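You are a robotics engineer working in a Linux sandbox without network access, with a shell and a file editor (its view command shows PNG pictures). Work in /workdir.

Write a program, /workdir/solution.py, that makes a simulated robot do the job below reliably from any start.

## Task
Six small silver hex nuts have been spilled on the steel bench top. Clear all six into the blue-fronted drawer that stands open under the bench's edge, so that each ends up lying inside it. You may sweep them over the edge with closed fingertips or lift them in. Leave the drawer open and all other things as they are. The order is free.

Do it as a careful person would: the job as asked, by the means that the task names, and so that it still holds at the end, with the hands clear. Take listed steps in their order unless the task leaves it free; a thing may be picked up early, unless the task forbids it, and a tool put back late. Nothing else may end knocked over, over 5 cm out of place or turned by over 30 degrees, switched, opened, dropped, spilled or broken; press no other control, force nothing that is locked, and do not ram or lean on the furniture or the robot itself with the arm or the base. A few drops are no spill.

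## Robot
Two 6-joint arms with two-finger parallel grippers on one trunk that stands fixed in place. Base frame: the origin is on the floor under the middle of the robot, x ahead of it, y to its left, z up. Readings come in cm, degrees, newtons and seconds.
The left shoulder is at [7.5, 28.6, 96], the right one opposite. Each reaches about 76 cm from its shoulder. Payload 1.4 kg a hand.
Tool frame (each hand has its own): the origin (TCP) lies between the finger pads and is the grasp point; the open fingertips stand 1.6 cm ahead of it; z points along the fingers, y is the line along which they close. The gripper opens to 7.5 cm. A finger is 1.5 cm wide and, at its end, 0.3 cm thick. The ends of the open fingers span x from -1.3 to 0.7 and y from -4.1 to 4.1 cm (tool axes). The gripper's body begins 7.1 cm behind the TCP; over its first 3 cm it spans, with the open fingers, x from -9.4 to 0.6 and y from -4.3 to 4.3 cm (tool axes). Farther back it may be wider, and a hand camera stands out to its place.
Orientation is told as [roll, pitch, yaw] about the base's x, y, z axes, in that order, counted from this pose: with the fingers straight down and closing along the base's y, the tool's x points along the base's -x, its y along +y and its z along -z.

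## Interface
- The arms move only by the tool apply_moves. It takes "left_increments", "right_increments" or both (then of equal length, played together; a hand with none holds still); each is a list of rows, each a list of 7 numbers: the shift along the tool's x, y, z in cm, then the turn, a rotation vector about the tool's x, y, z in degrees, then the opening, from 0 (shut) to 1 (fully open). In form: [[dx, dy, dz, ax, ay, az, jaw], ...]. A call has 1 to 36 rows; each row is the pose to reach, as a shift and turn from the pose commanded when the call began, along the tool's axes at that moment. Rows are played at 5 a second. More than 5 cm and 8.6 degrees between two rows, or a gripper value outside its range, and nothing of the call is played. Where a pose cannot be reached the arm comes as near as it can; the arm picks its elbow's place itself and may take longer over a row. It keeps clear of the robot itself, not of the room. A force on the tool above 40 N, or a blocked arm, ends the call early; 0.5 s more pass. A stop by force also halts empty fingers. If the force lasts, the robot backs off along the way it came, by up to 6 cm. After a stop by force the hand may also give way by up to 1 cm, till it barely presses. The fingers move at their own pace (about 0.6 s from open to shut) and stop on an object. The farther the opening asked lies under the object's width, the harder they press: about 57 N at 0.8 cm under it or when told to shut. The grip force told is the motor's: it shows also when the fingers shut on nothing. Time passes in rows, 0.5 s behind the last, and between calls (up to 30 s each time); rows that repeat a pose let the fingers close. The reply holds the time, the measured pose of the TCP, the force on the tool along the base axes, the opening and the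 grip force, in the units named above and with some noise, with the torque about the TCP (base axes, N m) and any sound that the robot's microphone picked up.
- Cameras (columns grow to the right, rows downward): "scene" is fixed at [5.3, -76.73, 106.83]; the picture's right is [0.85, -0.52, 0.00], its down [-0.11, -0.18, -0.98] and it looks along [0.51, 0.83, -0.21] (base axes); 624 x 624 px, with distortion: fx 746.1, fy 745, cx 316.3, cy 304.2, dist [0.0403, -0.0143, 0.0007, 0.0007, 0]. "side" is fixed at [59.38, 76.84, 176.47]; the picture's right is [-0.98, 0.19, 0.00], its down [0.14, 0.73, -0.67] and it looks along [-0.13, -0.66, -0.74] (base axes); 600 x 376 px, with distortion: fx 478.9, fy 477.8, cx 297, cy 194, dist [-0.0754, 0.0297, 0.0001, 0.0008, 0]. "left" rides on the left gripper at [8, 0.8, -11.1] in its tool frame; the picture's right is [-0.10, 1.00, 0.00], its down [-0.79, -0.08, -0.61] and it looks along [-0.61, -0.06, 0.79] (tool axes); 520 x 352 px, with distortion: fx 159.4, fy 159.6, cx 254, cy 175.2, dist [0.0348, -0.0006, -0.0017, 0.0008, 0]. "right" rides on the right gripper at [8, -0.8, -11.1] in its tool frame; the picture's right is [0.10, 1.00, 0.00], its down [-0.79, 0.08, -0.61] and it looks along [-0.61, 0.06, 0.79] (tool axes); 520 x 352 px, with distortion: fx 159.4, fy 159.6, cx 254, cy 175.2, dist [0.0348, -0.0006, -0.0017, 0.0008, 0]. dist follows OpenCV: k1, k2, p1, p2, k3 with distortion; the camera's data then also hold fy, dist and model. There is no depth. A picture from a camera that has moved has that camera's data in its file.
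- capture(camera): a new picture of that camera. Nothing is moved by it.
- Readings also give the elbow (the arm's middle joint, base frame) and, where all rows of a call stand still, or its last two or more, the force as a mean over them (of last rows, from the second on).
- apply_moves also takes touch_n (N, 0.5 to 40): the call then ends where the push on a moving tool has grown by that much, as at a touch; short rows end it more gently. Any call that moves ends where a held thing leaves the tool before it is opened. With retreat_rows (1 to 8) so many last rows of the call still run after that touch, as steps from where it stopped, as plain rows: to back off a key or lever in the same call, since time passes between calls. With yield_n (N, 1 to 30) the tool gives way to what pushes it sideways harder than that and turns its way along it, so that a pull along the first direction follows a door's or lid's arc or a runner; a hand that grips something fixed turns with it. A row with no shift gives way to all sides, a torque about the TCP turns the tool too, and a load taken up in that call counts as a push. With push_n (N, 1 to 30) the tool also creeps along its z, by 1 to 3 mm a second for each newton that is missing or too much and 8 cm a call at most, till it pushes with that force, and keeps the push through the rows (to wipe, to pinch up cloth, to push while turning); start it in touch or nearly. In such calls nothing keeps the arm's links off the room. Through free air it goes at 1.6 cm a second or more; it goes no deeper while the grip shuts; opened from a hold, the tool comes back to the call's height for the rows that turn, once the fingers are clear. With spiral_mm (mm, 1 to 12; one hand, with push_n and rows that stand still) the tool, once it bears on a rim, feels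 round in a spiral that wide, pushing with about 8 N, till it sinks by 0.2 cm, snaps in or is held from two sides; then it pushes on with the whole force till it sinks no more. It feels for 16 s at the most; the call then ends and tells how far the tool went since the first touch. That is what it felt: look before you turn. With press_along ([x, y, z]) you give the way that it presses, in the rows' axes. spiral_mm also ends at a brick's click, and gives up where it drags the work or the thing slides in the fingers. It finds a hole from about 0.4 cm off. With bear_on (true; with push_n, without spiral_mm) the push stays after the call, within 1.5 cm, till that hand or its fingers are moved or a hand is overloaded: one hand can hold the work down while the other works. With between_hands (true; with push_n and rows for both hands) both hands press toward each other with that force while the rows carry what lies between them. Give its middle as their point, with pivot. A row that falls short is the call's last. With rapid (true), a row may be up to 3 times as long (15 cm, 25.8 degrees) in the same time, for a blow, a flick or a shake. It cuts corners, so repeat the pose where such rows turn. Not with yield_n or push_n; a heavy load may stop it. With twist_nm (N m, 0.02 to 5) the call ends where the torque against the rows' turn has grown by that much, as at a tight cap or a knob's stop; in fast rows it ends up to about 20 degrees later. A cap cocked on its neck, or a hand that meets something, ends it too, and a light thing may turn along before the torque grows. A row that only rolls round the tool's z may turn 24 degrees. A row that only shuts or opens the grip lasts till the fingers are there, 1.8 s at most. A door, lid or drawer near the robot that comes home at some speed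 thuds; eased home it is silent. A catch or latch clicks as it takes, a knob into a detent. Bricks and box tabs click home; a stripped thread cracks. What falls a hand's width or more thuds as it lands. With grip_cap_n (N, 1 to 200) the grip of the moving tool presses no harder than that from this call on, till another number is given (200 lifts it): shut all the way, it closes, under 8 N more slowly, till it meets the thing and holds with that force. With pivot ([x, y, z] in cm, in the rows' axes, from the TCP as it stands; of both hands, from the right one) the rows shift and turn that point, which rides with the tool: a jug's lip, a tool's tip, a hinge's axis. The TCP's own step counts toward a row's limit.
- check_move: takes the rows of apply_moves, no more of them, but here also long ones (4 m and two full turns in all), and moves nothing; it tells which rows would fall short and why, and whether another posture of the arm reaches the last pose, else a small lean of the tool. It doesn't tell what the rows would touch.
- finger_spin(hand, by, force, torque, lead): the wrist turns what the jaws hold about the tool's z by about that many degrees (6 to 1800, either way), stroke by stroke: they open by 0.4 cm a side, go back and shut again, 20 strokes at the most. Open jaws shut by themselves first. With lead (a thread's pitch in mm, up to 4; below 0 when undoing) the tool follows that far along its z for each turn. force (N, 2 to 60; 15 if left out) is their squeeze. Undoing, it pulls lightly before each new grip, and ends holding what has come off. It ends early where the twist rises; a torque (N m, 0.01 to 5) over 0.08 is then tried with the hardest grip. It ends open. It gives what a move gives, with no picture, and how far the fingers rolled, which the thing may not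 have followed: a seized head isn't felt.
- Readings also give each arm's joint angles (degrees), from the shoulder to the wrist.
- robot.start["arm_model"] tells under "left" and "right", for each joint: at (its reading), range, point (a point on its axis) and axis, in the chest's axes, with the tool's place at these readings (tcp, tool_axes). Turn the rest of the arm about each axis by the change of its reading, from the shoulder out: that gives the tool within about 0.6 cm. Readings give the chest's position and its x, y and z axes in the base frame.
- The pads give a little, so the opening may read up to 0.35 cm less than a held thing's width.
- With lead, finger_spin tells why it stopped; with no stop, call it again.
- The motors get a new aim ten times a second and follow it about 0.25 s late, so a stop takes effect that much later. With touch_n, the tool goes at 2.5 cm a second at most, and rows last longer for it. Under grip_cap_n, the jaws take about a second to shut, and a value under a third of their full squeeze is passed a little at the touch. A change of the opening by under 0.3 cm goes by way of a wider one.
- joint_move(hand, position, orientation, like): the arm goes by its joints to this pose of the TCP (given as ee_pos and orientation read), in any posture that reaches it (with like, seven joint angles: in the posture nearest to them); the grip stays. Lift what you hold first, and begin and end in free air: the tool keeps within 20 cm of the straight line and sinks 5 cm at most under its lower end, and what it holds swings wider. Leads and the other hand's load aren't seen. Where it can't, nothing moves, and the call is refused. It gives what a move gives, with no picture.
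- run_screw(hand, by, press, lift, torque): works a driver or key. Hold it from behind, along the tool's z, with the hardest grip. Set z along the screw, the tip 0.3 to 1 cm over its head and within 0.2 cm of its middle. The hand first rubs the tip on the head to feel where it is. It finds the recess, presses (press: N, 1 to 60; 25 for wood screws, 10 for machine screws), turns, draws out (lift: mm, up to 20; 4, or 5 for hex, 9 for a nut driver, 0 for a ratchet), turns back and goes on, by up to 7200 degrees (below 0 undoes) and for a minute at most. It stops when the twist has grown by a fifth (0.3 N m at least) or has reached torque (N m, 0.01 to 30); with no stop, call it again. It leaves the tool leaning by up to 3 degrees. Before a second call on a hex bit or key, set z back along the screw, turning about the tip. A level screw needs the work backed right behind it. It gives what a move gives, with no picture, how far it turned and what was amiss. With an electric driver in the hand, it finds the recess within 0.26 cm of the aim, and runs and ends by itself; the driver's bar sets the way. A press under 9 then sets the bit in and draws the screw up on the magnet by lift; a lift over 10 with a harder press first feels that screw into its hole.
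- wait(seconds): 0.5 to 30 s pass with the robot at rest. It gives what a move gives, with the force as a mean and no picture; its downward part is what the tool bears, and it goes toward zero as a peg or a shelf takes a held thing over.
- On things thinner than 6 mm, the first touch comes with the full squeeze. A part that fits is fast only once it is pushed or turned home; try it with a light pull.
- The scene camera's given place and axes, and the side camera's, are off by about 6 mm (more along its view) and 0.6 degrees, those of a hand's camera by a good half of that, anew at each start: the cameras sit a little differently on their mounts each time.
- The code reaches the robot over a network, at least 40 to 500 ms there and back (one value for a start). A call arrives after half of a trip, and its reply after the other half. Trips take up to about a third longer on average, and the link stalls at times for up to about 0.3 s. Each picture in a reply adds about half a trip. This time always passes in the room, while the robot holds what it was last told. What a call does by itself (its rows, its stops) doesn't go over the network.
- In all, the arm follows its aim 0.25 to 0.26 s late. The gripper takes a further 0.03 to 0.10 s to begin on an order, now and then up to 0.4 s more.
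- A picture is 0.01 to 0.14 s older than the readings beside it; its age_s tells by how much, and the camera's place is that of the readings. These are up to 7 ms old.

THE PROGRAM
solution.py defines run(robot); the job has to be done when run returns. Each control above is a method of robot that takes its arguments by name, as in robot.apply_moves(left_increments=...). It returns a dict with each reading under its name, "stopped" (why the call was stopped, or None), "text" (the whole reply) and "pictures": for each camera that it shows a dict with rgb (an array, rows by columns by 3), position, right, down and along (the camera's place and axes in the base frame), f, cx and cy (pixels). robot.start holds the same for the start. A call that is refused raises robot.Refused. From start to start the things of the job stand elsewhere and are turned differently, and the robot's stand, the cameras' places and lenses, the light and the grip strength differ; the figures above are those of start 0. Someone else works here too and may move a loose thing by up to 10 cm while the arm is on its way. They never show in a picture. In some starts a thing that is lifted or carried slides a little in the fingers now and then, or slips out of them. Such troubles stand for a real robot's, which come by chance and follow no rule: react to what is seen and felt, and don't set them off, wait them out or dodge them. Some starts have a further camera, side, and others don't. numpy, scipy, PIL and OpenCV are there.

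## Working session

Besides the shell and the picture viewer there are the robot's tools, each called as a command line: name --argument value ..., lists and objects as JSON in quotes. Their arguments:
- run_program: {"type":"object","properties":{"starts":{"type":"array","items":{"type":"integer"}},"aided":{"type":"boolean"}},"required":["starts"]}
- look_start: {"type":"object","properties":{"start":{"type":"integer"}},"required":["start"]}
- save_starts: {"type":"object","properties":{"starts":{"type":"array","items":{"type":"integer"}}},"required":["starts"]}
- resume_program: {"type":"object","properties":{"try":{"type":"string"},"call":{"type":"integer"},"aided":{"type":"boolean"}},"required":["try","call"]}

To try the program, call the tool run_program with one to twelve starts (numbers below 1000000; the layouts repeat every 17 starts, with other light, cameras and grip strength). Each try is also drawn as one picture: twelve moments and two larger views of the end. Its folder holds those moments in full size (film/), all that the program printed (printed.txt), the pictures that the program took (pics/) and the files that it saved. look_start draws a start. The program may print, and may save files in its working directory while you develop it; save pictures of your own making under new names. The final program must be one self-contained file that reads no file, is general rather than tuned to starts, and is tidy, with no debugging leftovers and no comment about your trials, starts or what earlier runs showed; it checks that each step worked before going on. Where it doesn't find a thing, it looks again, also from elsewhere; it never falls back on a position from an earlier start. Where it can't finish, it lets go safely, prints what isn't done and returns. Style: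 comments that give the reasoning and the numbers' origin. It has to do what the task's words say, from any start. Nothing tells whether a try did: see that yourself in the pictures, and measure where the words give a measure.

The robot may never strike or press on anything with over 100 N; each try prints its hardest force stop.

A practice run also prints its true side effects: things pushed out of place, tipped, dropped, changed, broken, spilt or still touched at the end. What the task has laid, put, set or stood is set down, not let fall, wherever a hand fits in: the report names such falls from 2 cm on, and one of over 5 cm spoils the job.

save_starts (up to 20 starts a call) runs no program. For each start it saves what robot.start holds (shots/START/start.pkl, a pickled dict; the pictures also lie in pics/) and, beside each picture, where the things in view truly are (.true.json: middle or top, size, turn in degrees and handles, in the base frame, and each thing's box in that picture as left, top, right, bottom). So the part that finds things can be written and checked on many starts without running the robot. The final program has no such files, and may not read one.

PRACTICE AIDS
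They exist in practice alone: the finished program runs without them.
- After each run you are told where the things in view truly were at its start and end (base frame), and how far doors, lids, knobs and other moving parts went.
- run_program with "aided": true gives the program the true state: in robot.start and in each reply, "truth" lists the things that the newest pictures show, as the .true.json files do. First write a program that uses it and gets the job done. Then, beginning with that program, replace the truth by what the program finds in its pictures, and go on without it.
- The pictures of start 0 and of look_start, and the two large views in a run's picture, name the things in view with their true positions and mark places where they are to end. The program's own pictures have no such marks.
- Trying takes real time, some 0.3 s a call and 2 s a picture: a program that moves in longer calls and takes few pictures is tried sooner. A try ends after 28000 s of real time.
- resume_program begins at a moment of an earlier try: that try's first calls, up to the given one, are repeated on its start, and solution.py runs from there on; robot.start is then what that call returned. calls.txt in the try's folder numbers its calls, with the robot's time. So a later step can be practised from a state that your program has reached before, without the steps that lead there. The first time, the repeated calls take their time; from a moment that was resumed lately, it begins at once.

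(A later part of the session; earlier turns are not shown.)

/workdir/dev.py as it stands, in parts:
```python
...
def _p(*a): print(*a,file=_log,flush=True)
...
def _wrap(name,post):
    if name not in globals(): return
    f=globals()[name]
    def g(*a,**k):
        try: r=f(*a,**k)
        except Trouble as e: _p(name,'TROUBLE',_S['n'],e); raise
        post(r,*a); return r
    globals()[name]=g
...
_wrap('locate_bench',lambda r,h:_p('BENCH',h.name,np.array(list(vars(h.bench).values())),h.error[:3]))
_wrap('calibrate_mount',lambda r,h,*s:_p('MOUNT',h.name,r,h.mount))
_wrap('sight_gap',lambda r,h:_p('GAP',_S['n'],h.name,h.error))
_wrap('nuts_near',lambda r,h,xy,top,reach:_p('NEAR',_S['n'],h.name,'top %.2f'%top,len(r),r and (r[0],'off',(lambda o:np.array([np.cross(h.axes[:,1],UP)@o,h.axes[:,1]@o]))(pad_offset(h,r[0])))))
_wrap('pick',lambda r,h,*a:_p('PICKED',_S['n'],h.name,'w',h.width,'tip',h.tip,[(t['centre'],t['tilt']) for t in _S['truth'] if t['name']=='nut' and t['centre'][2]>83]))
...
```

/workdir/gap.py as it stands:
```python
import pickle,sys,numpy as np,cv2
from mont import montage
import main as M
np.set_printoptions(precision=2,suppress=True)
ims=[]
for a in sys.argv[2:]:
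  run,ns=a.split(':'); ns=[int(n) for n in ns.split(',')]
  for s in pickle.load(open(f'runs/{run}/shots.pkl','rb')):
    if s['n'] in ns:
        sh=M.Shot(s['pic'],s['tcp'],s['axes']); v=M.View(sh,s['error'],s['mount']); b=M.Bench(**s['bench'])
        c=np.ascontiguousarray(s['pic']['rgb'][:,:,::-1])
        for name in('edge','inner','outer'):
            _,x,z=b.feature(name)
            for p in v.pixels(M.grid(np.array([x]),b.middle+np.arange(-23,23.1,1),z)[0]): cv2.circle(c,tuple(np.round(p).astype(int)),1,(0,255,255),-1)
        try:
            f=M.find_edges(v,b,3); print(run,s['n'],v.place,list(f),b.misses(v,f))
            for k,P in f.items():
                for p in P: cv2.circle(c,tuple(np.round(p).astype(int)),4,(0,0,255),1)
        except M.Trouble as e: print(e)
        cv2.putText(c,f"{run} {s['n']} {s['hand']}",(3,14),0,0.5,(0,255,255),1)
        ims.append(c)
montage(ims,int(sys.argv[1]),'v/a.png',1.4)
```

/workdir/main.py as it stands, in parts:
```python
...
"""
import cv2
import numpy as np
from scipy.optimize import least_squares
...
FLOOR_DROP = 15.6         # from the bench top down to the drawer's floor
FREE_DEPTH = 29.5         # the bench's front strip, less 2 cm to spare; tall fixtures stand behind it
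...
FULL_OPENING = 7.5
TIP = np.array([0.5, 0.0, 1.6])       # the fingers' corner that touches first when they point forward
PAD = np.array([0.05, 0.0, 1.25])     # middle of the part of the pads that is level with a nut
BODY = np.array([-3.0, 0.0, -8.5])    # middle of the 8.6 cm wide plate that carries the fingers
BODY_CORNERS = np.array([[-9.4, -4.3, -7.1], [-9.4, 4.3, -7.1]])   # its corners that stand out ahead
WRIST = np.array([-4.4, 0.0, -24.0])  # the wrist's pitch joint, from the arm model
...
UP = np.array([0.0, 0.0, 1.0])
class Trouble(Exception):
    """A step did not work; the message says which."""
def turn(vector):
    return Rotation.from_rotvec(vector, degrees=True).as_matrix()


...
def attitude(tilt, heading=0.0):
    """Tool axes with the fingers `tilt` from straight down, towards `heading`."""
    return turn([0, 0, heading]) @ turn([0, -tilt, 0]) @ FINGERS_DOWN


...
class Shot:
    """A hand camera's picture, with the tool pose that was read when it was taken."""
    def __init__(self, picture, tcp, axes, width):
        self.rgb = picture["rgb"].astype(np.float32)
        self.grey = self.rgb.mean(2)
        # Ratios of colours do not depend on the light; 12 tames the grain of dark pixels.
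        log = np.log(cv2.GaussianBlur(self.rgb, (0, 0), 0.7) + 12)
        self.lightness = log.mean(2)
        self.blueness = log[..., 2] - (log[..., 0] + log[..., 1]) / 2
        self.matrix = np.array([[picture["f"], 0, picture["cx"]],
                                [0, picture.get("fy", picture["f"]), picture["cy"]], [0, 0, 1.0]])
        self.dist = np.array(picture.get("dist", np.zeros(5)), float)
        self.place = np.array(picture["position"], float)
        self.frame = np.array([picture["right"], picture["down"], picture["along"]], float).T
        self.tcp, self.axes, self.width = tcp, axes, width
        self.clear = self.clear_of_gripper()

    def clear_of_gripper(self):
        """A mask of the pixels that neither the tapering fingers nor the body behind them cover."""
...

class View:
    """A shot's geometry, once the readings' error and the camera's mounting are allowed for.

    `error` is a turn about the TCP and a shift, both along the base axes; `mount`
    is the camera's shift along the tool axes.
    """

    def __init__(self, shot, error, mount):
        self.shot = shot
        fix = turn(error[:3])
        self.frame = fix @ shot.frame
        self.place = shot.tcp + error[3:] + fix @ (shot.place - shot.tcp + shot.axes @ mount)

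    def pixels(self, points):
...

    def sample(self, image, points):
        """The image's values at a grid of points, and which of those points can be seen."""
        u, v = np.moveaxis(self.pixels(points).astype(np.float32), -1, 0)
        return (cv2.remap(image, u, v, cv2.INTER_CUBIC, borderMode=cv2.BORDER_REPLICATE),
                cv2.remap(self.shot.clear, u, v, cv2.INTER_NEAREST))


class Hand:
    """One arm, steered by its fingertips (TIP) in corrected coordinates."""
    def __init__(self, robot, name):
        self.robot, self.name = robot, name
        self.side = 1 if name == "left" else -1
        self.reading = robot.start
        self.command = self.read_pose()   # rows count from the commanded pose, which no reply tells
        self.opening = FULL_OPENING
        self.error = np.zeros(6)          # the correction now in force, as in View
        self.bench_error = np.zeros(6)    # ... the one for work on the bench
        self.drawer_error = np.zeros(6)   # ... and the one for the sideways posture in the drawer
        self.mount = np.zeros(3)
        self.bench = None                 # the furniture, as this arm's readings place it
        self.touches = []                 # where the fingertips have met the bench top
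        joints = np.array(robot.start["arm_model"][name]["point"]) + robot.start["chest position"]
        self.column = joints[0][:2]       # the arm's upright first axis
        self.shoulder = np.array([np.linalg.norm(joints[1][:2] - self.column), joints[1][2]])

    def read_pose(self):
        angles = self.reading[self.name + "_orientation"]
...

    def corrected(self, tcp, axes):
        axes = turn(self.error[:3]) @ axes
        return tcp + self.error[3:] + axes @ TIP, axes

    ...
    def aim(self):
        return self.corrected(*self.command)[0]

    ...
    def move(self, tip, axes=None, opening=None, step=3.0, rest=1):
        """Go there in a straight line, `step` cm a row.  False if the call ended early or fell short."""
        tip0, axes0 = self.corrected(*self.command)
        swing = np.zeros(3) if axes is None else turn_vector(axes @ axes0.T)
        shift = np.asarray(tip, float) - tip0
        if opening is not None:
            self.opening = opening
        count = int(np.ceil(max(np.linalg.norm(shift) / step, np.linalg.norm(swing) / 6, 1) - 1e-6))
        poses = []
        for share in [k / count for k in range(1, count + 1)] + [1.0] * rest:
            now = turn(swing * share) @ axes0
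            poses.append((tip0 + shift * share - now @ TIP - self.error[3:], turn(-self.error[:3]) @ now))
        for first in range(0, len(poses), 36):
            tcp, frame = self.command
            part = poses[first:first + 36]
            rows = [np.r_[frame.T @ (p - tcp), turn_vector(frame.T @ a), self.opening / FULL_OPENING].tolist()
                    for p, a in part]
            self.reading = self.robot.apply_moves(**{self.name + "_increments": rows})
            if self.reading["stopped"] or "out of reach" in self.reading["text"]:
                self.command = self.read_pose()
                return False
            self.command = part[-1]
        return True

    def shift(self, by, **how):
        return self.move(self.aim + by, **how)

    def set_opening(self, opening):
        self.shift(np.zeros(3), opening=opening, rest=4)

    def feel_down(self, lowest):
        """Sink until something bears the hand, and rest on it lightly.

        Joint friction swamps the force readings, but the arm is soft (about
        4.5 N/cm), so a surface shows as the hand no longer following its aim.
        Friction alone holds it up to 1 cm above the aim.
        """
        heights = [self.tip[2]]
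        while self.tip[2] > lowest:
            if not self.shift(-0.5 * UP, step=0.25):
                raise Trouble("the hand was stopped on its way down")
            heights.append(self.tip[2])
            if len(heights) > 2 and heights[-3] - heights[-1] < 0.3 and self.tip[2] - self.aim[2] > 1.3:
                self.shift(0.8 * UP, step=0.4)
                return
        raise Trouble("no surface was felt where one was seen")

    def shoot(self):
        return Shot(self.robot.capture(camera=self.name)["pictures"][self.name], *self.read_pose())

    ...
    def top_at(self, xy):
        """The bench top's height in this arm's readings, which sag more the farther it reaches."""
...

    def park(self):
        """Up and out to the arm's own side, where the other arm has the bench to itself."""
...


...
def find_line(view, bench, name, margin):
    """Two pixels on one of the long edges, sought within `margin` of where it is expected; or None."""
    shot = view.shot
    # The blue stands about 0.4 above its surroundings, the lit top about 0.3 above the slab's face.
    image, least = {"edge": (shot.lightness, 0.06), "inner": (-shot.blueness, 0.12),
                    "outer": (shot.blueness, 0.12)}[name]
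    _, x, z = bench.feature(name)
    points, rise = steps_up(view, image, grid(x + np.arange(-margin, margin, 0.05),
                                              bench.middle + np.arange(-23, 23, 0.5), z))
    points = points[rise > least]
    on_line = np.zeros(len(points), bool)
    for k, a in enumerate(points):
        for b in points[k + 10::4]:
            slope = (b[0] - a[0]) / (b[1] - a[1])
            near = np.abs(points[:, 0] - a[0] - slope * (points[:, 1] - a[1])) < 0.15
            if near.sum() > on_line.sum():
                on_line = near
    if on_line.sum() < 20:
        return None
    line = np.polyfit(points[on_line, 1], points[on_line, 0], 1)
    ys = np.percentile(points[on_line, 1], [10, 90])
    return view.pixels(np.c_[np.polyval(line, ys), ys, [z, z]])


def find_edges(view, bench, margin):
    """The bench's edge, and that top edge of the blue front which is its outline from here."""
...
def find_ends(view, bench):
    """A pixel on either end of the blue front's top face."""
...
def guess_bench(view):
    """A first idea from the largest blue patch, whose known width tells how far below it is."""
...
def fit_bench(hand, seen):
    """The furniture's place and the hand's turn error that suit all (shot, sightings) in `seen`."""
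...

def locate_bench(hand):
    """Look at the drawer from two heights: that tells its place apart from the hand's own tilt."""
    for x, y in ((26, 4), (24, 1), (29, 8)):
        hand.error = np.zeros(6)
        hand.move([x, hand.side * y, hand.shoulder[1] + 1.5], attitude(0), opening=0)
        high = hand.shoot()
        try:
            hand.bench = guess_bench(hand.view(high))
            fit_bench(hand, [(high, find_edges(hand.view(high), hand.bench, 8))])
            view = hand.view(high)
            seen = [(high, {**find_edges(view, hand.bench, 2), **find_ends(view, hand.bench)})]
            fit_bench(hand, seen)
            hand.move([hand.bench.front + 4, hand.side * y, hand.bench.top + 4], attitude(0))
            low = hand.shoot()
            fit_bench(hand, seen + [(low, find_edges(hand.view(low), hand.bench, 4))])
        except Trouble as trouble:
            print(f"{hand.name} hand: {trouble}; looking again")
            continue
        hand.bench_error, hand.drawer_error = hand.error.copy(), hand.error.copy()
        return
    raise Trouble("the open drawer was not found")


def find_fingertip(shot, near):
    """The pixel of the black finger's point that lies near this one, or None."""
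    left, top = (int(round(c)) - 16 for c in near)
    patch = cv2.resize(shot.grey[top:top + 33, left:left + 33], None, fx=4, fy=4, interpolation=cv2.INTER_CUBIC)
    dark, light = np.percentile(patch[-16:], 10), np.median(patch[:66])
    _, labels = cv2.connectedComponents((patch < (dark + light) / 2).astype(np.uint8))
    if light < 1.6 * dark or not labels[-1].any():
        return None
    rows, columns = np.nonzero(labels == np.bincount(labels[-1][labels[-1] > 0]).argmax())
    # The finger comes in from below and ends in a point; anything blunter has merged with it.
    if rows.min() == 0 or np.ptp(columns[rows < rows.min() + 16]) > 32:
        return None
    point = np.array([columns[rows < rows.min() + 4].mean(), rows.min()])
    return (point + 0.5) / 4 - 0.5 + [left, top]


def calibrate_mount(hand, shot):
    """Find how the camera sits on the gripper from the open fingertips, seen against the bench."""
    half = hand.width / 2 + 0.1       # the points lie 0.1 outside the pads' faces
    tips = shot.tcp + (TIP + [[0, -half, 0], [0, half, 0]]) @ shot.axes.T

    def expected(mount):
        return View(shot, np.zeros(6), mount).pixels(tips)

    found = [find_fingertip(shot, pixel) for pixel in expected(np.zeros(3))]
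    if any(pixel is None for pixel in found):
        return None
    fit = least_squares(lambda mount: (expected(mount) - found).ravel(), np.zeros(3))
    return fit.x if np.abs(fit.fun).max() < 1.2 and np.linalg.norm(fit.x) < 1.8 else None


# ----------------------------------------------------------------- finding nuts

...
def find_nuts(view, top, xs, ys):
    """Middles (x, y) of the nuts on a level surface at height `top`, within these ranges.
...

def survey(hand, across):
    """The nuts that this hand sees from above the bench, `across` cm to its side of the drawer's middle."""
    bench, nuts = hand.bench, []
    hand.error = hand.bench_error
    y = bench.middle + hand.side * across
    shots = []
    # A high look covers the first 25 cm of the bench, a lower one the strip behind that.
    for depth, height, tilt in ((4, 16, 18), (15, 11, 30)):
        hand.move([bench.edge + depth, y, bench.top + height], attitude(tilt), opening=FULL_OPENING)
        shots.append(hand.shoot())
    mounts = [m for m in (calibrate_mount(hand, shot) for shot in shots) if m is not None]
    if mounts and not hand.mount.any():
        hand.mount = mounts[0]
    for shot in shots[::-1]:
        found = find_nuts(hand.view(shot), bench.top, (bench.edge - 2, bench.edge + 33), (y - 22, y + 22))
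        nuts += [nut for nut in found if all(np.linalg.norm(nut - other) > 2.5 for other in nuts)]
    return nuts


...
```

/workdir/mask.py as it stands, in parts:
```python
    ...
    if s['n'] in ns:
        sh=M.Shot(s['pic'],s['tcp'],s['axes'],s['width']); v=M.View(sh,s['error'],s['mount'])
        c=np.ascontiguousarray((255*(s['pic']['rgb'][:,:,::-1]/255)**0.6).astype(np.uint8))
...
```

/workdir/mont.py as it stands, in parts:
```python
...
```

View /workdir/v/a.png

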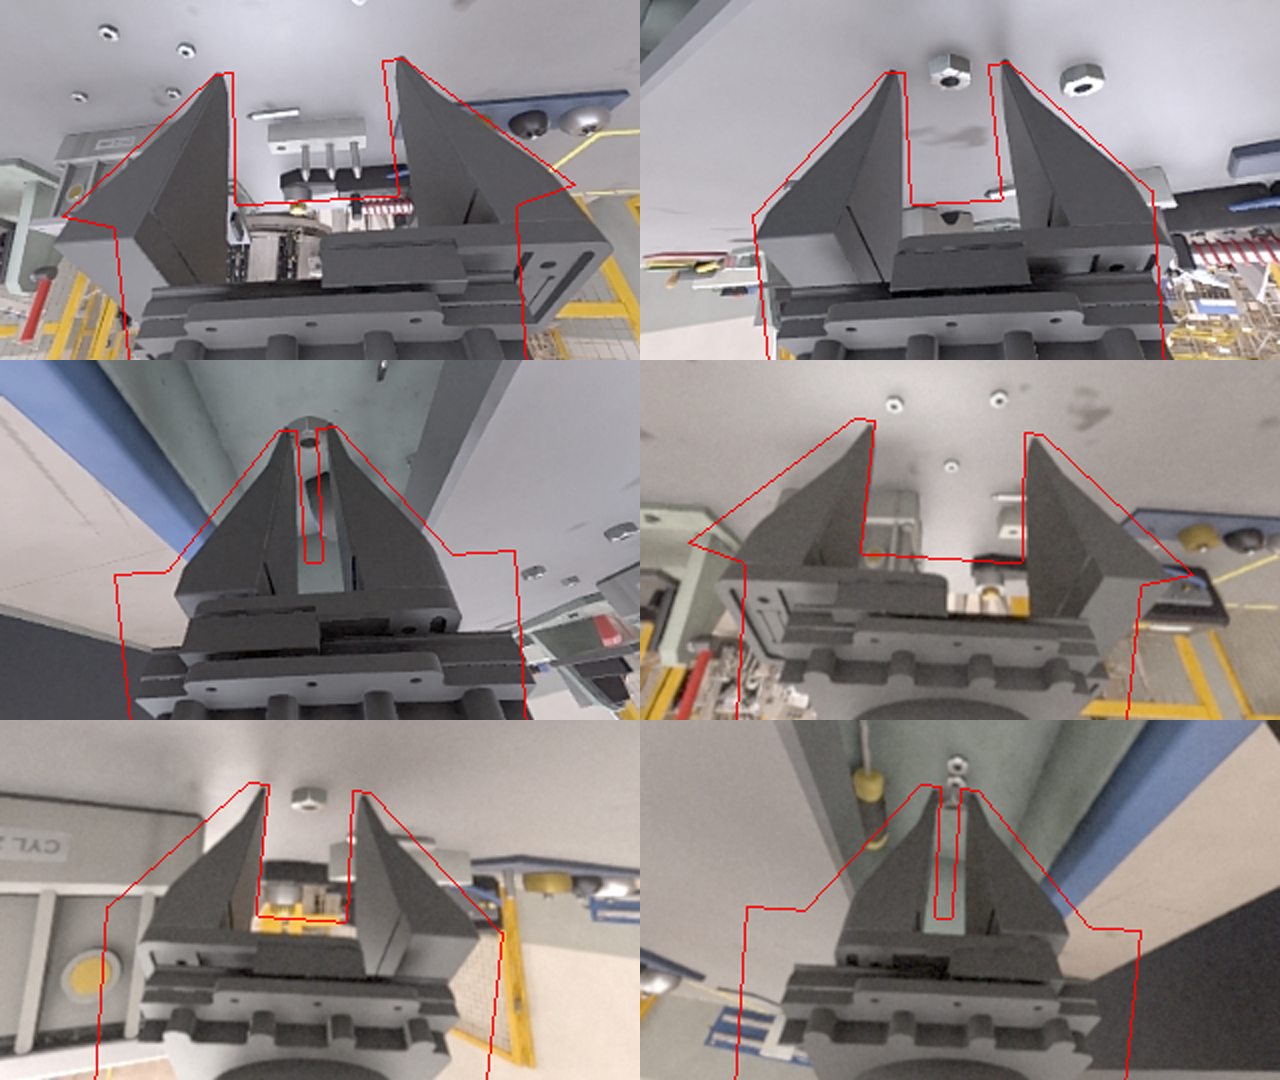

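```bash
cd /workdir && cat > ed.py <<'E'
s=open('main.py').read()
def rep(a,b,new):
    global s
    i=s.index(a); j=s.index(b,i) if b else len(s)
    s=s[:i]+new+s[j:]
def sub(a,b):
    global s
    assert s.count(a)==1,(a,s.count(a))
    s=s.replace(a,b)
def save(): open('main.py','w').write(s)
E
python3 - <<'E'
from ed import *
sub('import cv2\n','from functools import cached_property\n\nimport cv2\n')
rep('''        self.clear = self.clear_of_gripper()''','''class View:''','''

''')
sub('''        self.shot = shot
        fix''','''        self.shot, self.mount = shot, mount
        fix''')
sub('''    def sample(self, image, points):''','''    @cached_property
    def clear(self):
        """A mask of the pixels that neither the tapering fingers nor the body behind them cover."""
        shot = self.shot
        finger = np.array([[0.6, -0.1, 1.7], [0.6, 0.5, 1.7], [0.7, 3.2, -5.5], [0.7, 3.2, -7.5],
                           [0.7, -0.1, -7.5], [-4.5, -0.1, -4.0]]) + [0, shot.width / 2, 0]
        body = np.array([[x, y, z] for x, z in ((0.7, -6), (-9.4, -12)) for y in (-5, 5)])
        as_read, mask = View(shot, np.zeros(6), self.mount), np.ones(shot.grey.shape, np.uint8)
        for part in (finger, finger * [1, -1, 1], body):
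            outline = as_read.pixels(shot.tcp + part @ shot.axes.T).round().astype(np.int32)
            cv2.fillConvexPoly(mask, cv2.convexHull(outline), 0)
        return mask

    def sample(self, image, points):''')
sub('self.shot.clear','self.clear')

rep('''        self.bench_error = np.zeros(6)''','''        self.mount = np.zeros(3)''','''        self.arm_error = np.zeros(3)      # the readings' turn error while the arm points along x
''')
sub('''    def corrected(self, tcp, axes):''','''    def bearing(self, xy):
        return np.degrees(np.arctan2(xy[1] - self.column[1], xy[0] - self.column[0]))

    def work_at(self, xy):
        """The turn error comes from the joints, so it swings round with the arm."""
        self.error = np.r_[turn(self.bearing(xy) * UP) @ self.arm_error, 0, 0, 0]

    def stretch(self, tip, axes):
        """The distance from shoulder to wrist in this pose; the straight arm has 51.6 cm."""
        wrist = tip + turn(-self.error[:3]) @ axes @ (WRIST - TIP)
        return np.linalg.norm([np.linalg.norm(wrist[:2] - self.column), wrist[2]] - self.shoulder)

    def corrected(self, tcp, axes):''')
sub('''cm a row.  False if the call ended early or fell short."""''','''cm a row, and stand for `rest` rows."""''')
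rep('''            if self.reading["stopped"] or "out of reach"''','''    def shift(''','''            self.command = part[-1]
            if self.reading["stopped"] or "out of reach" in self.reading["text"]:
                self.command = self.read_pose()   # as the controller does in either case
                if self.reading["stopped"] or np.linalg.norm(self.command[0] - part[-1][0]) > 3:
                    raise Trouble(self.reading["stopped"] or "a place was out of reach")

''')
rep('''    def feel_down(''','''    def shoot(''','''    def go_to_height(self, z, step=1.5):
        self.move(np.r_[self.aim[:2], z], step=step)

    def feel_down(self, expected):
        """Sink, in ever shorter steps, until something bears the hand, and rest on it lightly.

        Friction alone reads as up to 5 N and holds the hand up to 1 cm above its
        aim.  A surface shows as a stall with more of either: force where the arm
        is folded and stiff (13 N/cm), lag where it is stretched and soft (4 N/cm).
        """
        while self.tip[2] > expected - 3:
            before = self.tip[2]
            step = np.clip((self.aim[2] - expected) / 3.5, 0.4, 1.2)
            self.shift(-step * UP, step=step / 2)
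            lag, push = self.tip[2] - self.aim[2], self.reading[self.name + "_wrist_force"][2]
            if before - self.tip[2] < 0.3 * step and (push > 7.5 or lag > 1.5) or push > 14:
                self.shift(0.35 * lag * UP)
                return
        raise Trouble("no surface was felt where one was seen")

''')
sub('''        return Shot(self.robot.capture(camera=self.name)["pictures"][self.name], *self.read_pose())''',
'''        picture = self.robot.capture(camera=self.name)["pictures"][self.name]
        return Shot(picture, *self.read_pose(), self.width)''')

rep('''def locate_bench(hand):''','''def find_fingertip(''','''def sight_bench(hand, x, y):
    """Look at the drawer from two heights: that tells its place apart from the hand's own tilt."""
    hand.error = np.zeros(6)
    hand.move([x, y, hand.shoulder[1] + 1.5], attitude(0), opening=0)
    high = hand.shoot()
    hand.bench = guess_bench(hand.view(high))
    fit_bench(hand, [(high, find_edges(hand.view(high), hand.bench, 8))])
    view = hand.view(high)
    seen = [(high, {**find_edges(view, hand.bench, 2), **find_ends(view, hand.bench)})]
    fit_bench(hand, seen)
    hand.move([hand.bench.front + 4, y, hand.bench.top + 4], attitude(0))
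    low = hand.shoot()
    seen.append((low, find_edges(hand.view(low), hand.bench, 4)))
    fit_bench(hand, seen)
    calibrate_mount(hand)
    fit_bench(hand, seen)
    hand.arm_error = turn(-hand.bearing(low.tcp) * UP) @ hand.error[:3]


def locate_bench(hand):
    """Find the furniture from before the robot's chest, at shoulder height, where the hands begin."""
    for x, y in ((26, 4), (24, 1), (28, 7), (23, 6)):
        try:
            return sight_bench(hand, x, hand.side * y)
        except Trouble as trouble:
            print(f"{hand.name} hand: {trouble}")
    hand.bench = None
    raise Trouble("the open drawer was not found")


''')
rep('''def calibrate_mount(''','''# ----------------------------------------------------------------- finding nuts''','''def fit_mount(shot):
    """The camera's shift that puts the open fingertips where the picture shows them, or None."""
    half = shot.width / 2 + 0.15      # the points lie half a fingertip outside the pads' faces
    tips = shot.tcp + (TIP + [[0, -half, 0], [0, half, 0]]) @ shot.axes.T

    def expected(mount):
        return View(shot, np.zeros(6), mount).pixels(tips)

    found = [find_fingertip(shot, pixel) for pixel in expected(np.zeros(3))]
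    if any(pixel is None for pixel in found):
        return None
    fit = least_squares(lambda mount: (expected(mount) - found).ravel(), np.zeros(3))
    return fit.x if np.abs(fit.fun).max() < 1.2 and np.linalg.norm(fit.x) < 2.5 else None


def calibrate_mount(hand):
    """Find how the camera sits on the gripper, with the plain bench top behind the fingertips."""
    for depth, y in ((4, 12), (6, 18), (2, 24), (8, 6), (4, 30)):
        hand.move([hand.bench.edge + depth, hand.side * y, hand.bench.top + 8], attitude(10), FULL_OPENING)
        mount = fit_mount(hand.shoot())
        if mount is not None:
            hand.mount = mount
            return
    print(f"{hand.name} hand: the fingertips were not seen; the camera is taken to sit as stated")


''')

rep('''def survey(hand, across):''',None,'''def easy_attitude(hand, tip, heading):
    """The most upright hand (15 to 45 degrees of tilt) that the arm and the bench allow there.

    Upright, the camera sees best how far ahead a nut lies; beyond 45 degrees it
    would near the bench.  Tilt keeps the elbow bent and the body off the fixtures.
    """
    for tilt in range(15, 46, 2):
        axes = attitude(tilt, heading)
        front = (tip + (BODY_CORNERS - TIP) @ axes.T)[:, 0].max()
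        if hand.stretch(tip, axes) < 47.5 and front < hand.bench.edge + FREE_DEPTH:
            break
    return axes


def survey(hand, across):
    """The nuts that this hand sees from above the bench, `across` cm to its own side."""
    bench, y, nuts = hand.bench, hand.side * across, []
    # The first look has the front 20 cm of the bench clear of the fingers, the second the rest.
    for depth, height in ((9, 12), (20, 8)):
        tip = np.array([bench.edge + depth, y, bench.top + height])
        hand.work_at(tip)
        hand.move(tip, easy_attitude(hand, tip, hand.bearing(tip) / 2), FULL_OPENING)
        found = find_nuts(hand.view(), hand.top_at(tip[:2]), (bench.edge - 3, bench.edge + 33), (y - 22, y + 22))
        nuts += [nut for nut in found if all(np.linalg.norm(nut - other) > 2.5 for other in nuts)]
    return nuts


# ------------------------------------------------------------ picking a nut up

def plan_grasp(hand, nut, others, attempt):
    """Tool axes and opening that keep the fingers off the other nuts; a new attempt comes from another side."""
    tip = np.r_[nut, hand.top_at(nut) + 1]
    options = []
    for swing in range(-50, 51, 10):
        axes = easy_attitude(hand, tip, hand.bearing(nut) + swing)
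        strain = max(0, hand.stretch(tip, axes) - 47.5) + 8 * (1 + axes[2, 2])
        for opening in (4.2, 3.7, 3.2):
            fingers = [nut + side * (opening / 2 + 0.2) * axes[:2, 1] for side in (-1, -0.5, 0.5, 1)]
            room = min([np.linalg.norm(finger - other) for finger in fingers for other in others], default=9)
            overhang = max(0, hand.bench.edge + 1 - min(finger[0] for finger in fingers))
            cost = (abs(swing - (0, 25, -25)[attempt % 3]) / 40 + (4.2 - opening) / 2
                    + 3 * max(0, 2.4 - room) + overhang + strain)
            options.append((cost, axes, opening))
    return min(options, key=lambda option: option[0])[1:]


def nuts_near(hand, xy, top, reach):
    """The nuts that a new picture shows within `reach` of xy, the nearest first."""
    xs = (max(xy[0] - reach - 1, hand.bench.edge - 3), xy[0] + reach + 1)
    nuts = find_nuts(hand.view(), top, xs, (xy[1] - reach - 1, xy[1] + reach + 1))
    nuts = [nut for nut in nuts if np.linalg.norm(nut - xy) < reach]
    if not nuts:
        raise Trouble("no nut lies where one was seen")
    return sorted(nuts, key=lambda nut: np.linalg.norm(nut - xy))


def pad_offset(hand, nut):
    """The level shift that would bring the pads' middle to the nut."""
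    return np.r_[nut - (hand.tip + hand.axes @ (PAD - TIP))[:2], 0]


def approach(hand, nut, others, attempt):
    """Hover 2 cm short of the nut and look; follow it if it has been moved.  Returns its place."""
    for _ in range(4):
        hand.work_at(nut)
        axes, opening = plan_grasp(hand, nut, others, attempt)
        top = hand.top_at(nut)
        hand.move(np.r_[nut, top + 4.5] - 2 * np.cross(axes[:, 1], UP), axes, opening)
        expected = nut
        nut, *others = nuts_near(hand, expected, top, 12)
        if np.linalg.norm(nut - expected) < 1.5:
            break
    return nut


def straddle(hand, nut):
    """Stand the open fingertips on the bench on either side of the nut.

    With them down, the camera's height above the bench is known, and one picture
    tells where the nut lies from the pads, whatever the arm's errors are.
    """
    top = hand.top_at(nut)
    hand.move(np.r_[(hand.aim + pad_offset(hand, nut))[:2], top + 1.8], step=0.8)
    hand.shift(pad_offset(hand, nut) - 0.5 * UP, step=0.4)
    # The pads are 1.2 cm wide there.  Friction lets the arm do no better than 0.3 cm.
    for tolerance in (0.3, 0.35, 0.4, 0.5, 0.6):
        hand.feel_down(top)
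        top = hand.tip[2] - TIP_GAP
        nut = nuts_near(hand, nut, top, 6)[0]
        offset = pad_offset(hand, nut)
        if abs(offset @ hand.axes[:, 1]) < 0.6 and abs(offset @ np.cross(hand.axes[:, 1], UP)) < tolerance:
            hand.touches.append(np.r_[nut, top])
            return
        hand.go_to_height(top + 2.8, step=0.8)
        hand.move(np.r_[(hand.aim + offset)[:2], top + 1], step=0.5)
        hand.go_to_height(top, step=0.4)
    raise Trouble("the fingers could not be set round the nut")


def pick(hand, nut, others, attempt):
    """Pinch the nut that was seen about here, and lift it just clear of the others."""
    straddle(hand, approach(hand, nut, others, attempt))
    hand.set_opening(0)
    if not holds(hand):
        hand.set_opening(3.2)
        raise Trouble("the fingers did not shut on a nut")
    hand.go_to_height(hand.tip[2] + 3, step=0.8)


def holds(hand):
    """A nut measures 0.8 to 1.85 cm, however it lies; the pads give by up to 0.35 cm."""
    return hand.opening == 0 and 0.4 < hand.width < 2.0


# -------------------------------------------------- setting it down in the drawer

def sight_gap(hand):
    """Correct the hand's pose by the two edges of the gap that it hangs in.  Returns the view."""
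    before = hand.error
    for depth in (4, 2.5, 5.5):
        hand.go_to_height(hand.bench.top - depth)
        shot = hand.shoot()
        try:
            found = find_edges(hand.view(shot), hand.bench, 3)
        except Trouble:
            continue

        def residuals(error):
            misses = hand.bench.misses(View(shot, error, hand.mount), found)
            return np.r_[misses / 0.1, (error - before) / [2, 2, 2, 0.8, 0.8, 0.6]]

        fit = least_squares(residuals, before)
        if np.abs(fit.fun).max() < 3:
            hand.error = fit.x
            return hand.view(shot)
    raise Trouble("the drawer's opening is not where it was")


def nuts_in_drawer(view, bench):
    return find_nuts(view, bench.top - FLOOR_DROP, (bench.front, bench.edge + 3),
                     (bench.middle - 25, bench.middle + 25))


def set_down(hand, spots):
    """Carry the nut to the drawer and let go of it on the floor, at one of these spots.

    The gap is about 12 cm wide.  Turned sideways, the gripper takes 8.6 cm of it
    and its camera rides along it; a lean towards the robot spares the wrist's range.
    """
    bench = hand.bench
    axes = turn([0, -10, 0]) @ attitude(15, -90 * hand.side)
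    x = (bench.edge + bench.front) / 2 - (axes @ (BODY - TIP))[0] - 0.2
    spot = max(spots, key=lambda spot: hand.side * spot)
    y = bench.middle + spot
    floor = bench.top - FLOOR_DROP
    # The way stays low over the bench until the drawer is below, in case the nut slips.
    hand.work_at([x, y])
    hand.move([bench.edge + 2, y, bench.top + 3], axes, step=2)
    hand.move([x - 1, y, bench.top + 2.5], step=2)
    sight_gap(hand)
    hand.move([x, y, bench.top - 6], axes, step=1.2)
    hand.feel_down(floor)
    if hand.tip[2] > floor + 3:
        raise Trouble("something is in the way in the drawer")
    if not holds(hand):
        raise Trouble("the nut slipped out on the way")
    # Just off the floor, the opening fingers cannot drag the drawer along its runners.
    hand.go_to_height(hand.tip[2] + 0.4)
    hand.set_opening(3.2)
    spots.remove(spot)
    hand.go_to_height(bench.top + 5, step=2)


def withdraw(hand):
    """After trouble: come straight up, and lay a nut that is still held back on the bench."""
    bench = hand.bench
    hand.go_to_height(max(hand.aim[2], bench.top + 5))
    if holds(hand):
        back = np.array([bench.edge + 6, hand.aim[1], bench.top + 4])
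        hand.move(back, easy_attitude(hand, back, hand.bearing(back)), step=2)
        hand.feel_down(hand.top_at(back[:2]))
        hand.set_opening(3.2)
        hand.go_to_height(bench.top + 5)


# ---------------------------------------------------------------- the whole job

def clear_side(hand, across, spots):
    """Put away the nuts on this hand's half of the bench, the nearest first.  Returns how many."""
    placed, failures = 0, []

    def attempts(nut):
        return sum(np.linalg.norm(nut - failure) < 2.5 for failure in failures)

    while len(failures) < 12 and spots:
        nuts = survey(hand, across)
        mine = [nut for nut in nuts if hand.side * nut[1] > -2 and attempts(nut) < 3]
        if not mine:
            break
        nut = min(mine, key=lambda nut: (attempts(nut), nut[0]))
        try:
            pick(hand, nut, [other for other in nuts if other is not nut], attempts(nut))
            set_down(hand, spots)
            placed += 1
        except Trouble as trouble:
            print(f"{hand.name} hand: {trouble}")
            failures.append(nut)
            withdraw(hand)
    return placed


def count_in_drawer(hand):
    bench = hand.bench
    tip = np.array([bench.edge + 1, bench.middle + hand.side * 3, bench.top + 4])
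    hand.work_at(tip)
    hand.move(tip, attitude(10), FULL_OPENING)
    return len(nuts_in_drawer(hand.view(), bench))


def run(robot):
    hands = [Hand(robot, "left"), Hand(robot, "right")]
    for hand in hands:
        hand.park()
    spots = list(np.arange(-5.5, 12.1, 2.5))
    placed = 0
    for hand in hands:
        locate_bench(hand)
        placed += clear_side(hand, 13, spots)
        print(hand.name, placed, count_in_drawer(hand))
        hand.park()
''')
sub('''PAD = np''','''TIP_GAP = 0.25                        # how far that seen corner stands off the bench at the first touch
PAD = np''')
save()
E
python3 - <<'E'
s=open('/workdir/dev.py').read()
s=s.replace("_wrap('calibrate_mount',lambda r,h,*s:_p('MOUNT',h.name,r,h.mount))","_wrap('fit_mount',lambda r,*s:_p('MOUNT',r))\n_wrap('survey',lambda r,h,*s:_p('SURVEY',_S['n'],h.name,np.round(r,1).tolist()))\n_wrap('count_in_drawer',lambda r,h,*s:_p('COUNT',_S['n'],h.name,r))\n_wrap('set_down',lambda r,h,*s:_p('DONE',_S['n'],h.name))")
s=s.replace("r and (r[0],'off',(lambda o:np.array([np.cross(h.axes[:,1],UP)@o,h.axes[:,1]@o]))(pad_offset(h,r[0])))))","r[0],'off',(lambda o:np.array([np.cross(h.axes[:,1],UP)@o,h.axes[:,1]@o]))(pad_offset(h,r[0])),'tilt %.0f'%np.degrees(np.arccos(-h.axes[2,2]))))")
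open('/workdir/dev.py','w').write(s)
E
cat main.py dev.py > solution.py; python3 -c "import main"; python3 - <<'E'
s=open('/workdir/gap.py').read().replace("s['axes'])","s['axes'],s['width'])"); open('/workdir/gap.py','w').write(s)
s=open('/workdir/ov.py').read().replace("M.Shot(s['pic'],s['tcp'],s['axes'])","M.Shot(s['pic'],s['tcp'],s['axes'],s['width'])"); open('/workdir/ov.py','w').write(s)
E
python3 gap.py 2 006_start0:46,164,76 006_start12:37,63,117,163,246,200
```

```text
006_start0 46 [33.64 17.57 88.64] ['edge', 'outer'] [-0.13 -0.06  1.88  1.79]
006_start0 76 [33.64 15.02 88.66] ['edge', 'outer'] [-0.09  0.12  0.27  0.11]
the edges of bench and drawer were not seen
the edges of bench and drawer were not seen
006_start12 63 [28.79 19.93 88.13] ['edge', 'outer'] [-0.25  0.02  0.02  0.02]
006_start12 117 [ 29.5  -15.07  88.32] ['edge', 'outer'] [ 0.1   0.14 -0.85 -0.69]
006_start12 163 [ 29.5  -12.6   88.37] ['edge', 'outer'] [ 0.06 -0.12 -0.05 -0.07]
006_start12 200 [ 29.47 -10.04  88.57] ['edge', 'outer'] [-0.14  0.13 -0.12 -0.03]
006_start12 246 [29.47 -7.5  88.36] ['edge', 'outer'] [ 0.03 -0.03 -0.03 -0.04]
```

```bash
cd /workdir && python3 - <<'E'
from ed import *
sub('np.arange(-23, 23, 0.5), z))','np.arange(-23, 23, 0.3), z))')
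sub('if on_line.sum() < 20:','if on_line.sum() < 16:')
sub('if near.sum() > on_line.sum():','if abs(slope) < 0.25 and near.sum() > on_line.sum():')
save()
E
python3 gap.py 2 006_start0:46,164,76 006_start12:37,63,117,163,246,200; cat main.py dev.py > solution.py
```

```text
006_start0 46 [33.64 17.57 88.64] ['edge', 'outer'] [-0.15 -0.08  1.89  1.78]
006_start0 76 [33.64 15.02 88.66] ['edge', 'outer'] [-0.09  0.12  0.26  0.11]
006_start0 164 [ 34.39 -19.15  88.7 ] ['edge', 'outer'] [0.6  0.61 0.   0.47]
006_start12 37 [28.64 22.42 88.24] ['edge', 'outer'] [-0.37 -0.44  0.12 -0.12]
006_start12 63 [28.79 19.93 88.13] ['edge', 'outer'] [-0.26  0.03  0.02  0.01]
006_start12 117 [ 29.5  -15.07  88.32] ['edge', 'outer'] [ 0.11  0.14 -0.84 -0.69]
006_start12 163 [ 29.5  -12.6   88.37] ['edge', 'outer'] [ 0.07 -0.12 -0.07 -0.05]
006_start12 200 [ 29.47 -10.04  88.57] ['edge', 'outer'] [-0.14  0.12 -0.11 -0.03]
006_start12 246 [29.47 -7.5  88.36] ['edge', 'outer'] [ 0.03 -0.03 -0.04 -0.03]
```

run_program --starts '[0,12,16,5]' --aided true

```text
start 0: the program ran to its end; ended at 617 s after 371 calls; force stops 0; side effects: none; picture: runs/008_start0/film.png
truly, at the start (base frame, cm): nut middle [64.1, -14.6, 82.4], turned 67.0 degrees; left bench drawer top [50.0, -5.0, 66.4], turned -90.0 degrees; nut middle [63.3, -26.8, 82.4], turned 128.0 degrees; nut middle [53.4, -16.4, 82.4], turned 39.0 degrees; nut middle [56.7, -9.6, 82.4], turned -60.0 degrees; nut middle [47.2, 5.3, 82.4], turned 145.0 degrees; nut middle [51.7, 9.6, 82.4], turned 152.0 degrees; left bench drawer middle [40.6, -5.0, 70.0], slid to 16.0 (shut 0.0, open 38.0); tape measure middle [38.0, -19.0, 69.7], turned -70.0 degrees; flat screwdriver middle [44.0, 7.0, 67.9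], turned -93.0 degrees; pliers middle [52.2, 6.8, 67.2], turned -85.0 degrees; socket middle [49.0, -17.0, 67.8], turned -90.0 degrees
truly, at the end (base frame, cm): nut middle [35.6, -3.1, 66.8], turned 148.0 degrees; left bench drawer top [50.0, -5.0, 66.4], turned -90.0 degrees; nut middle [35.4, -6.2, 66.8], turned -151.0 degrees; nut middle [35.7, -10.1, 66.8], turned 110.0 degrees; nut middle [35.4, -8.4, 67.2], turned 22.0 degrees; nut middle [35.3, 7.5, 66.8], turned 90.0 degrees; nut middle [35.3, 4.8, 66.8], turned 91.0 degrees; tape measure middle [38.0, -19.0, 69.7], turned -70.0 degrees; socket middle [49.0, -17.0, 67.8], turned -90.0 degrees; left bench drawer middle [40.6, -5.0, 70.0], slid to 15.98 (shut 0.0, open 38.0); flat screwdriver middle [44.0, 7.0, 67.9], turned -93.0 degrees
truly, parts that move: left bench drawer slides from 0 (shut) to 380 (open) mm: 160 at the start, 159.8 to 160 on the way, 159.8 at the end
left hand: no nut lies where one was seen
left hand: a place was out of reach
left hand: a place was out of reach
left 2 2
right 6 5

start 12: the program ran to its end; ended at 608 s after 404 calls; force stops 0; side effects: none; picture: runs/008_start12/film.png
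truly, at the start (base frame, cm): nut middle [48.2, -4.1, 82.4], turned 133.0 degrees; nut middle [59.4, -7.7, 82.4], turned 88.0 degrees; nut middle [42.8, -6.2, 82.4], turned -153.0 degrees; nut middle [50.0, -14.5, 82.4], turned -23.0 degrees; nut middle [52.7, 9.6, 82.4], turned -27.0 degrees; nut middle [38.8, 7.2, 82.4], turned 103.0 degrees; left bench drawer middle [35.6, 0.0, 70.0], slid to 16.0 (shut 0.0, open 38.0); flat screwdriver middle [39.0, 12.0, 67.9], turned -93.0 degrees; tape measure middle [33.0, -14.0, 69.7], turned -70.0 degrees; locating pin middle [65.4, 2.5, 82.6], turned -176.0 degrees; locating pin middle [71.0, 14.1, 86.8], turned -90.0 degrees; locating pin middle [71.0, 10.4, 86.8], turned -90.0 degrees; locating pin middle [71.0, 6.6, 86.8], turned -90.0 degrees; pin block middle [71.0, 8.5, 83.7], turned -90.0 degrees
truly, at the end (base frame, cm): nut middle [30.3, -3.2, 66.8], turned -168.0 degrees; nut middle [30.3, 1.3, 66.8], turned 146.0 degrees; nut middle [30.3, -6.4, 66.8], turned -90.0 degrees; nut middle [30.3, -0.8, 66.8], turned 38.0 degrees; nut middle [30.3, 9.7, 66.8], turned -88.0 degrees; nut middle [30.1, 13.0, 66.8], turned 28.0 degrees; tape measure middle [33.0, -14.0, 69.7], turned -70.0 degrees; flat screwdriver middle [39.0, 12.0, 67.9], turned -93.0 degrees
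truly, parts that move: left bench drawer slides from 0 (shut) to 380 (open) mm: 160 at the start, 159.9 to 160.1 on the way, 160.1 at the end
left hand: no nut lies where one was seen
left hand: no nut lies where one was seen
left hand: no nut lies where one was seen
left hand: no nut lies where one was seen
left hand: no nut lies where one was seen
left 2 2
right 6 6

start 16: the program ran to its end; ended at 436 s after 319 calls; force stops 0; side effects: none; picture: runs/008_start16/film.png
truly, at the start (base frame, cm): nut middle [53.4, 6.5, 82.4], turned -26.0 degrees; nut middle [62.7, -12.4, 82.4], turned 154.0 degrees; nut middle [47.2, 15.2, 82.4], turned -156.0 degrees; nut middle [55.7, -8.0, 82.4], turned 76.0 degrees; nut middle [38.1, 12.4, 82.4], turned 37.0 degrees; nut middle [55.1, 24.2, 82.4], turned 73.0 degrees; left bench drawer middle [35.6, 5.0, 70.0], slid to 16.0 (shut 0.0, open 38.0); flat screwdriver middle [39.0, 17.0, 67.9], turned -93.0 degrees; tape measure middle [33.0, -9.0, 69.7], turned -70.0 degrees; locating pin middle [65.4, 7.5, 82.6], turned -176.0 degrees; locating pin middle [71.0, 15.4, 86.8], turned -90.0 degrees; locating pin middle [71.0, 11.6, 86.8], turned -90.0 degrees; locating pin middle [71.0, 19.1, 86.8], turned -90.0 degrees; pin block middle [71.0, 13.5, 83.7], turned -90.0 degrees
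truly, at the end (base frame, cm): nut middle [30.1, 12.4, 67.2], turned -84.0 degrees; nut middle [62.7, -12.4, 82.4], turned 154.0 degrees; nut middle [30.4, 14.1, 66.8], turned 149.0 degrees; nut middle [30.4, -0.7, 66.8], turned 149.0 degrees; nut middle [30.0, 17.3, 66.8], turned -30.0 degrees; nut middle [30.1, 9.6, 66.8], turned -13.0 degrees; flat screwdriver middle [39.0, 17.0, 67.9], turned -93.0 degrees; tape measure middle [33.0, -9.0, 69.7], turned -70.0 degrees; left bench drawer middle [35.6, 5.0, 70.0], slid to 15.99 (shut 0.0, open 38.0)
truly, parts that move: left bench drawer slides from 0 (shut) to 380 (open) mm: 160 at the start, 159.9 to 160 on the way, 159.9 at the end
left hand: no nut lies where one was seen
left 4 4
right hand: no nut lies where one was seen
right hand: no nut lies where one was seen
right hand: no nut lies where one was seen
right 5 5

start 5: the program ran to its end; ended at 460 s after 363 calls; force stops 0; side effects: none; picture: runs/008_start5/film.png
truly, at the start (base frame, cm): nut middle [51.6, -24.0, 82.4], turned -95.0 degrees; nut middle [53.3, -10.3, 82.4], turned 75.0 degrees; nut middle [42.1, 2.2, 82.4], turned 27.0 degrees; nut middle [60.1, 7.3, 82.4], turned -117.0 degrees; nut middle [48.0, 6.8, 82.4], turned 1.0 degrees; nut middle [53.6, 13.3, 82.4], turned -159.0 degrees; flat screwdriver middle [44.0, 7.0, 67.9], turned -93.0 degrees; left bench drawer middle [40.6, -5.0, 70.0], slid to 16.0 (shut 0.0, open 38.0); tape measure middle [38.0, -19.0, 69.7], turned -70.0 degrees
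truly, at the end (base frame, cm): nut middle [35.3, -11.3, 66.8], turned -35.0 degrees; nut middle [35.5, -8.3, 66.8], turned 148.0 degrees; nut middle [35.4, 6.3, 66.8], turned -30.0 degrees; nut middle [35.6, -0.2, 66.8], turned 177.0 degrees; nut middle [35.5, 4.7, 67.2], turned -54.0 degrees; nut middle [35.4, 2.0, 66.8], turned 132.0 degrees; tape measure middle [38.0, -19.0, 69.7], turned -70.0 degrees; left bench drawer middle [40.6, -5.0, 70.0], slid to 16.0 (shut 0.0, open 38.0); flat screwdriver middle [44.0, 7.0, 67.9], turned -93.0 degrees
truly, parts that move: left bench drawer slides from 0 (shut) to 380 (open) mm: 160 at the start, 159.9 to 160.1 on the way, 160 at the end
left hand: a place was out of reach
left 4 4
right 6 6
```

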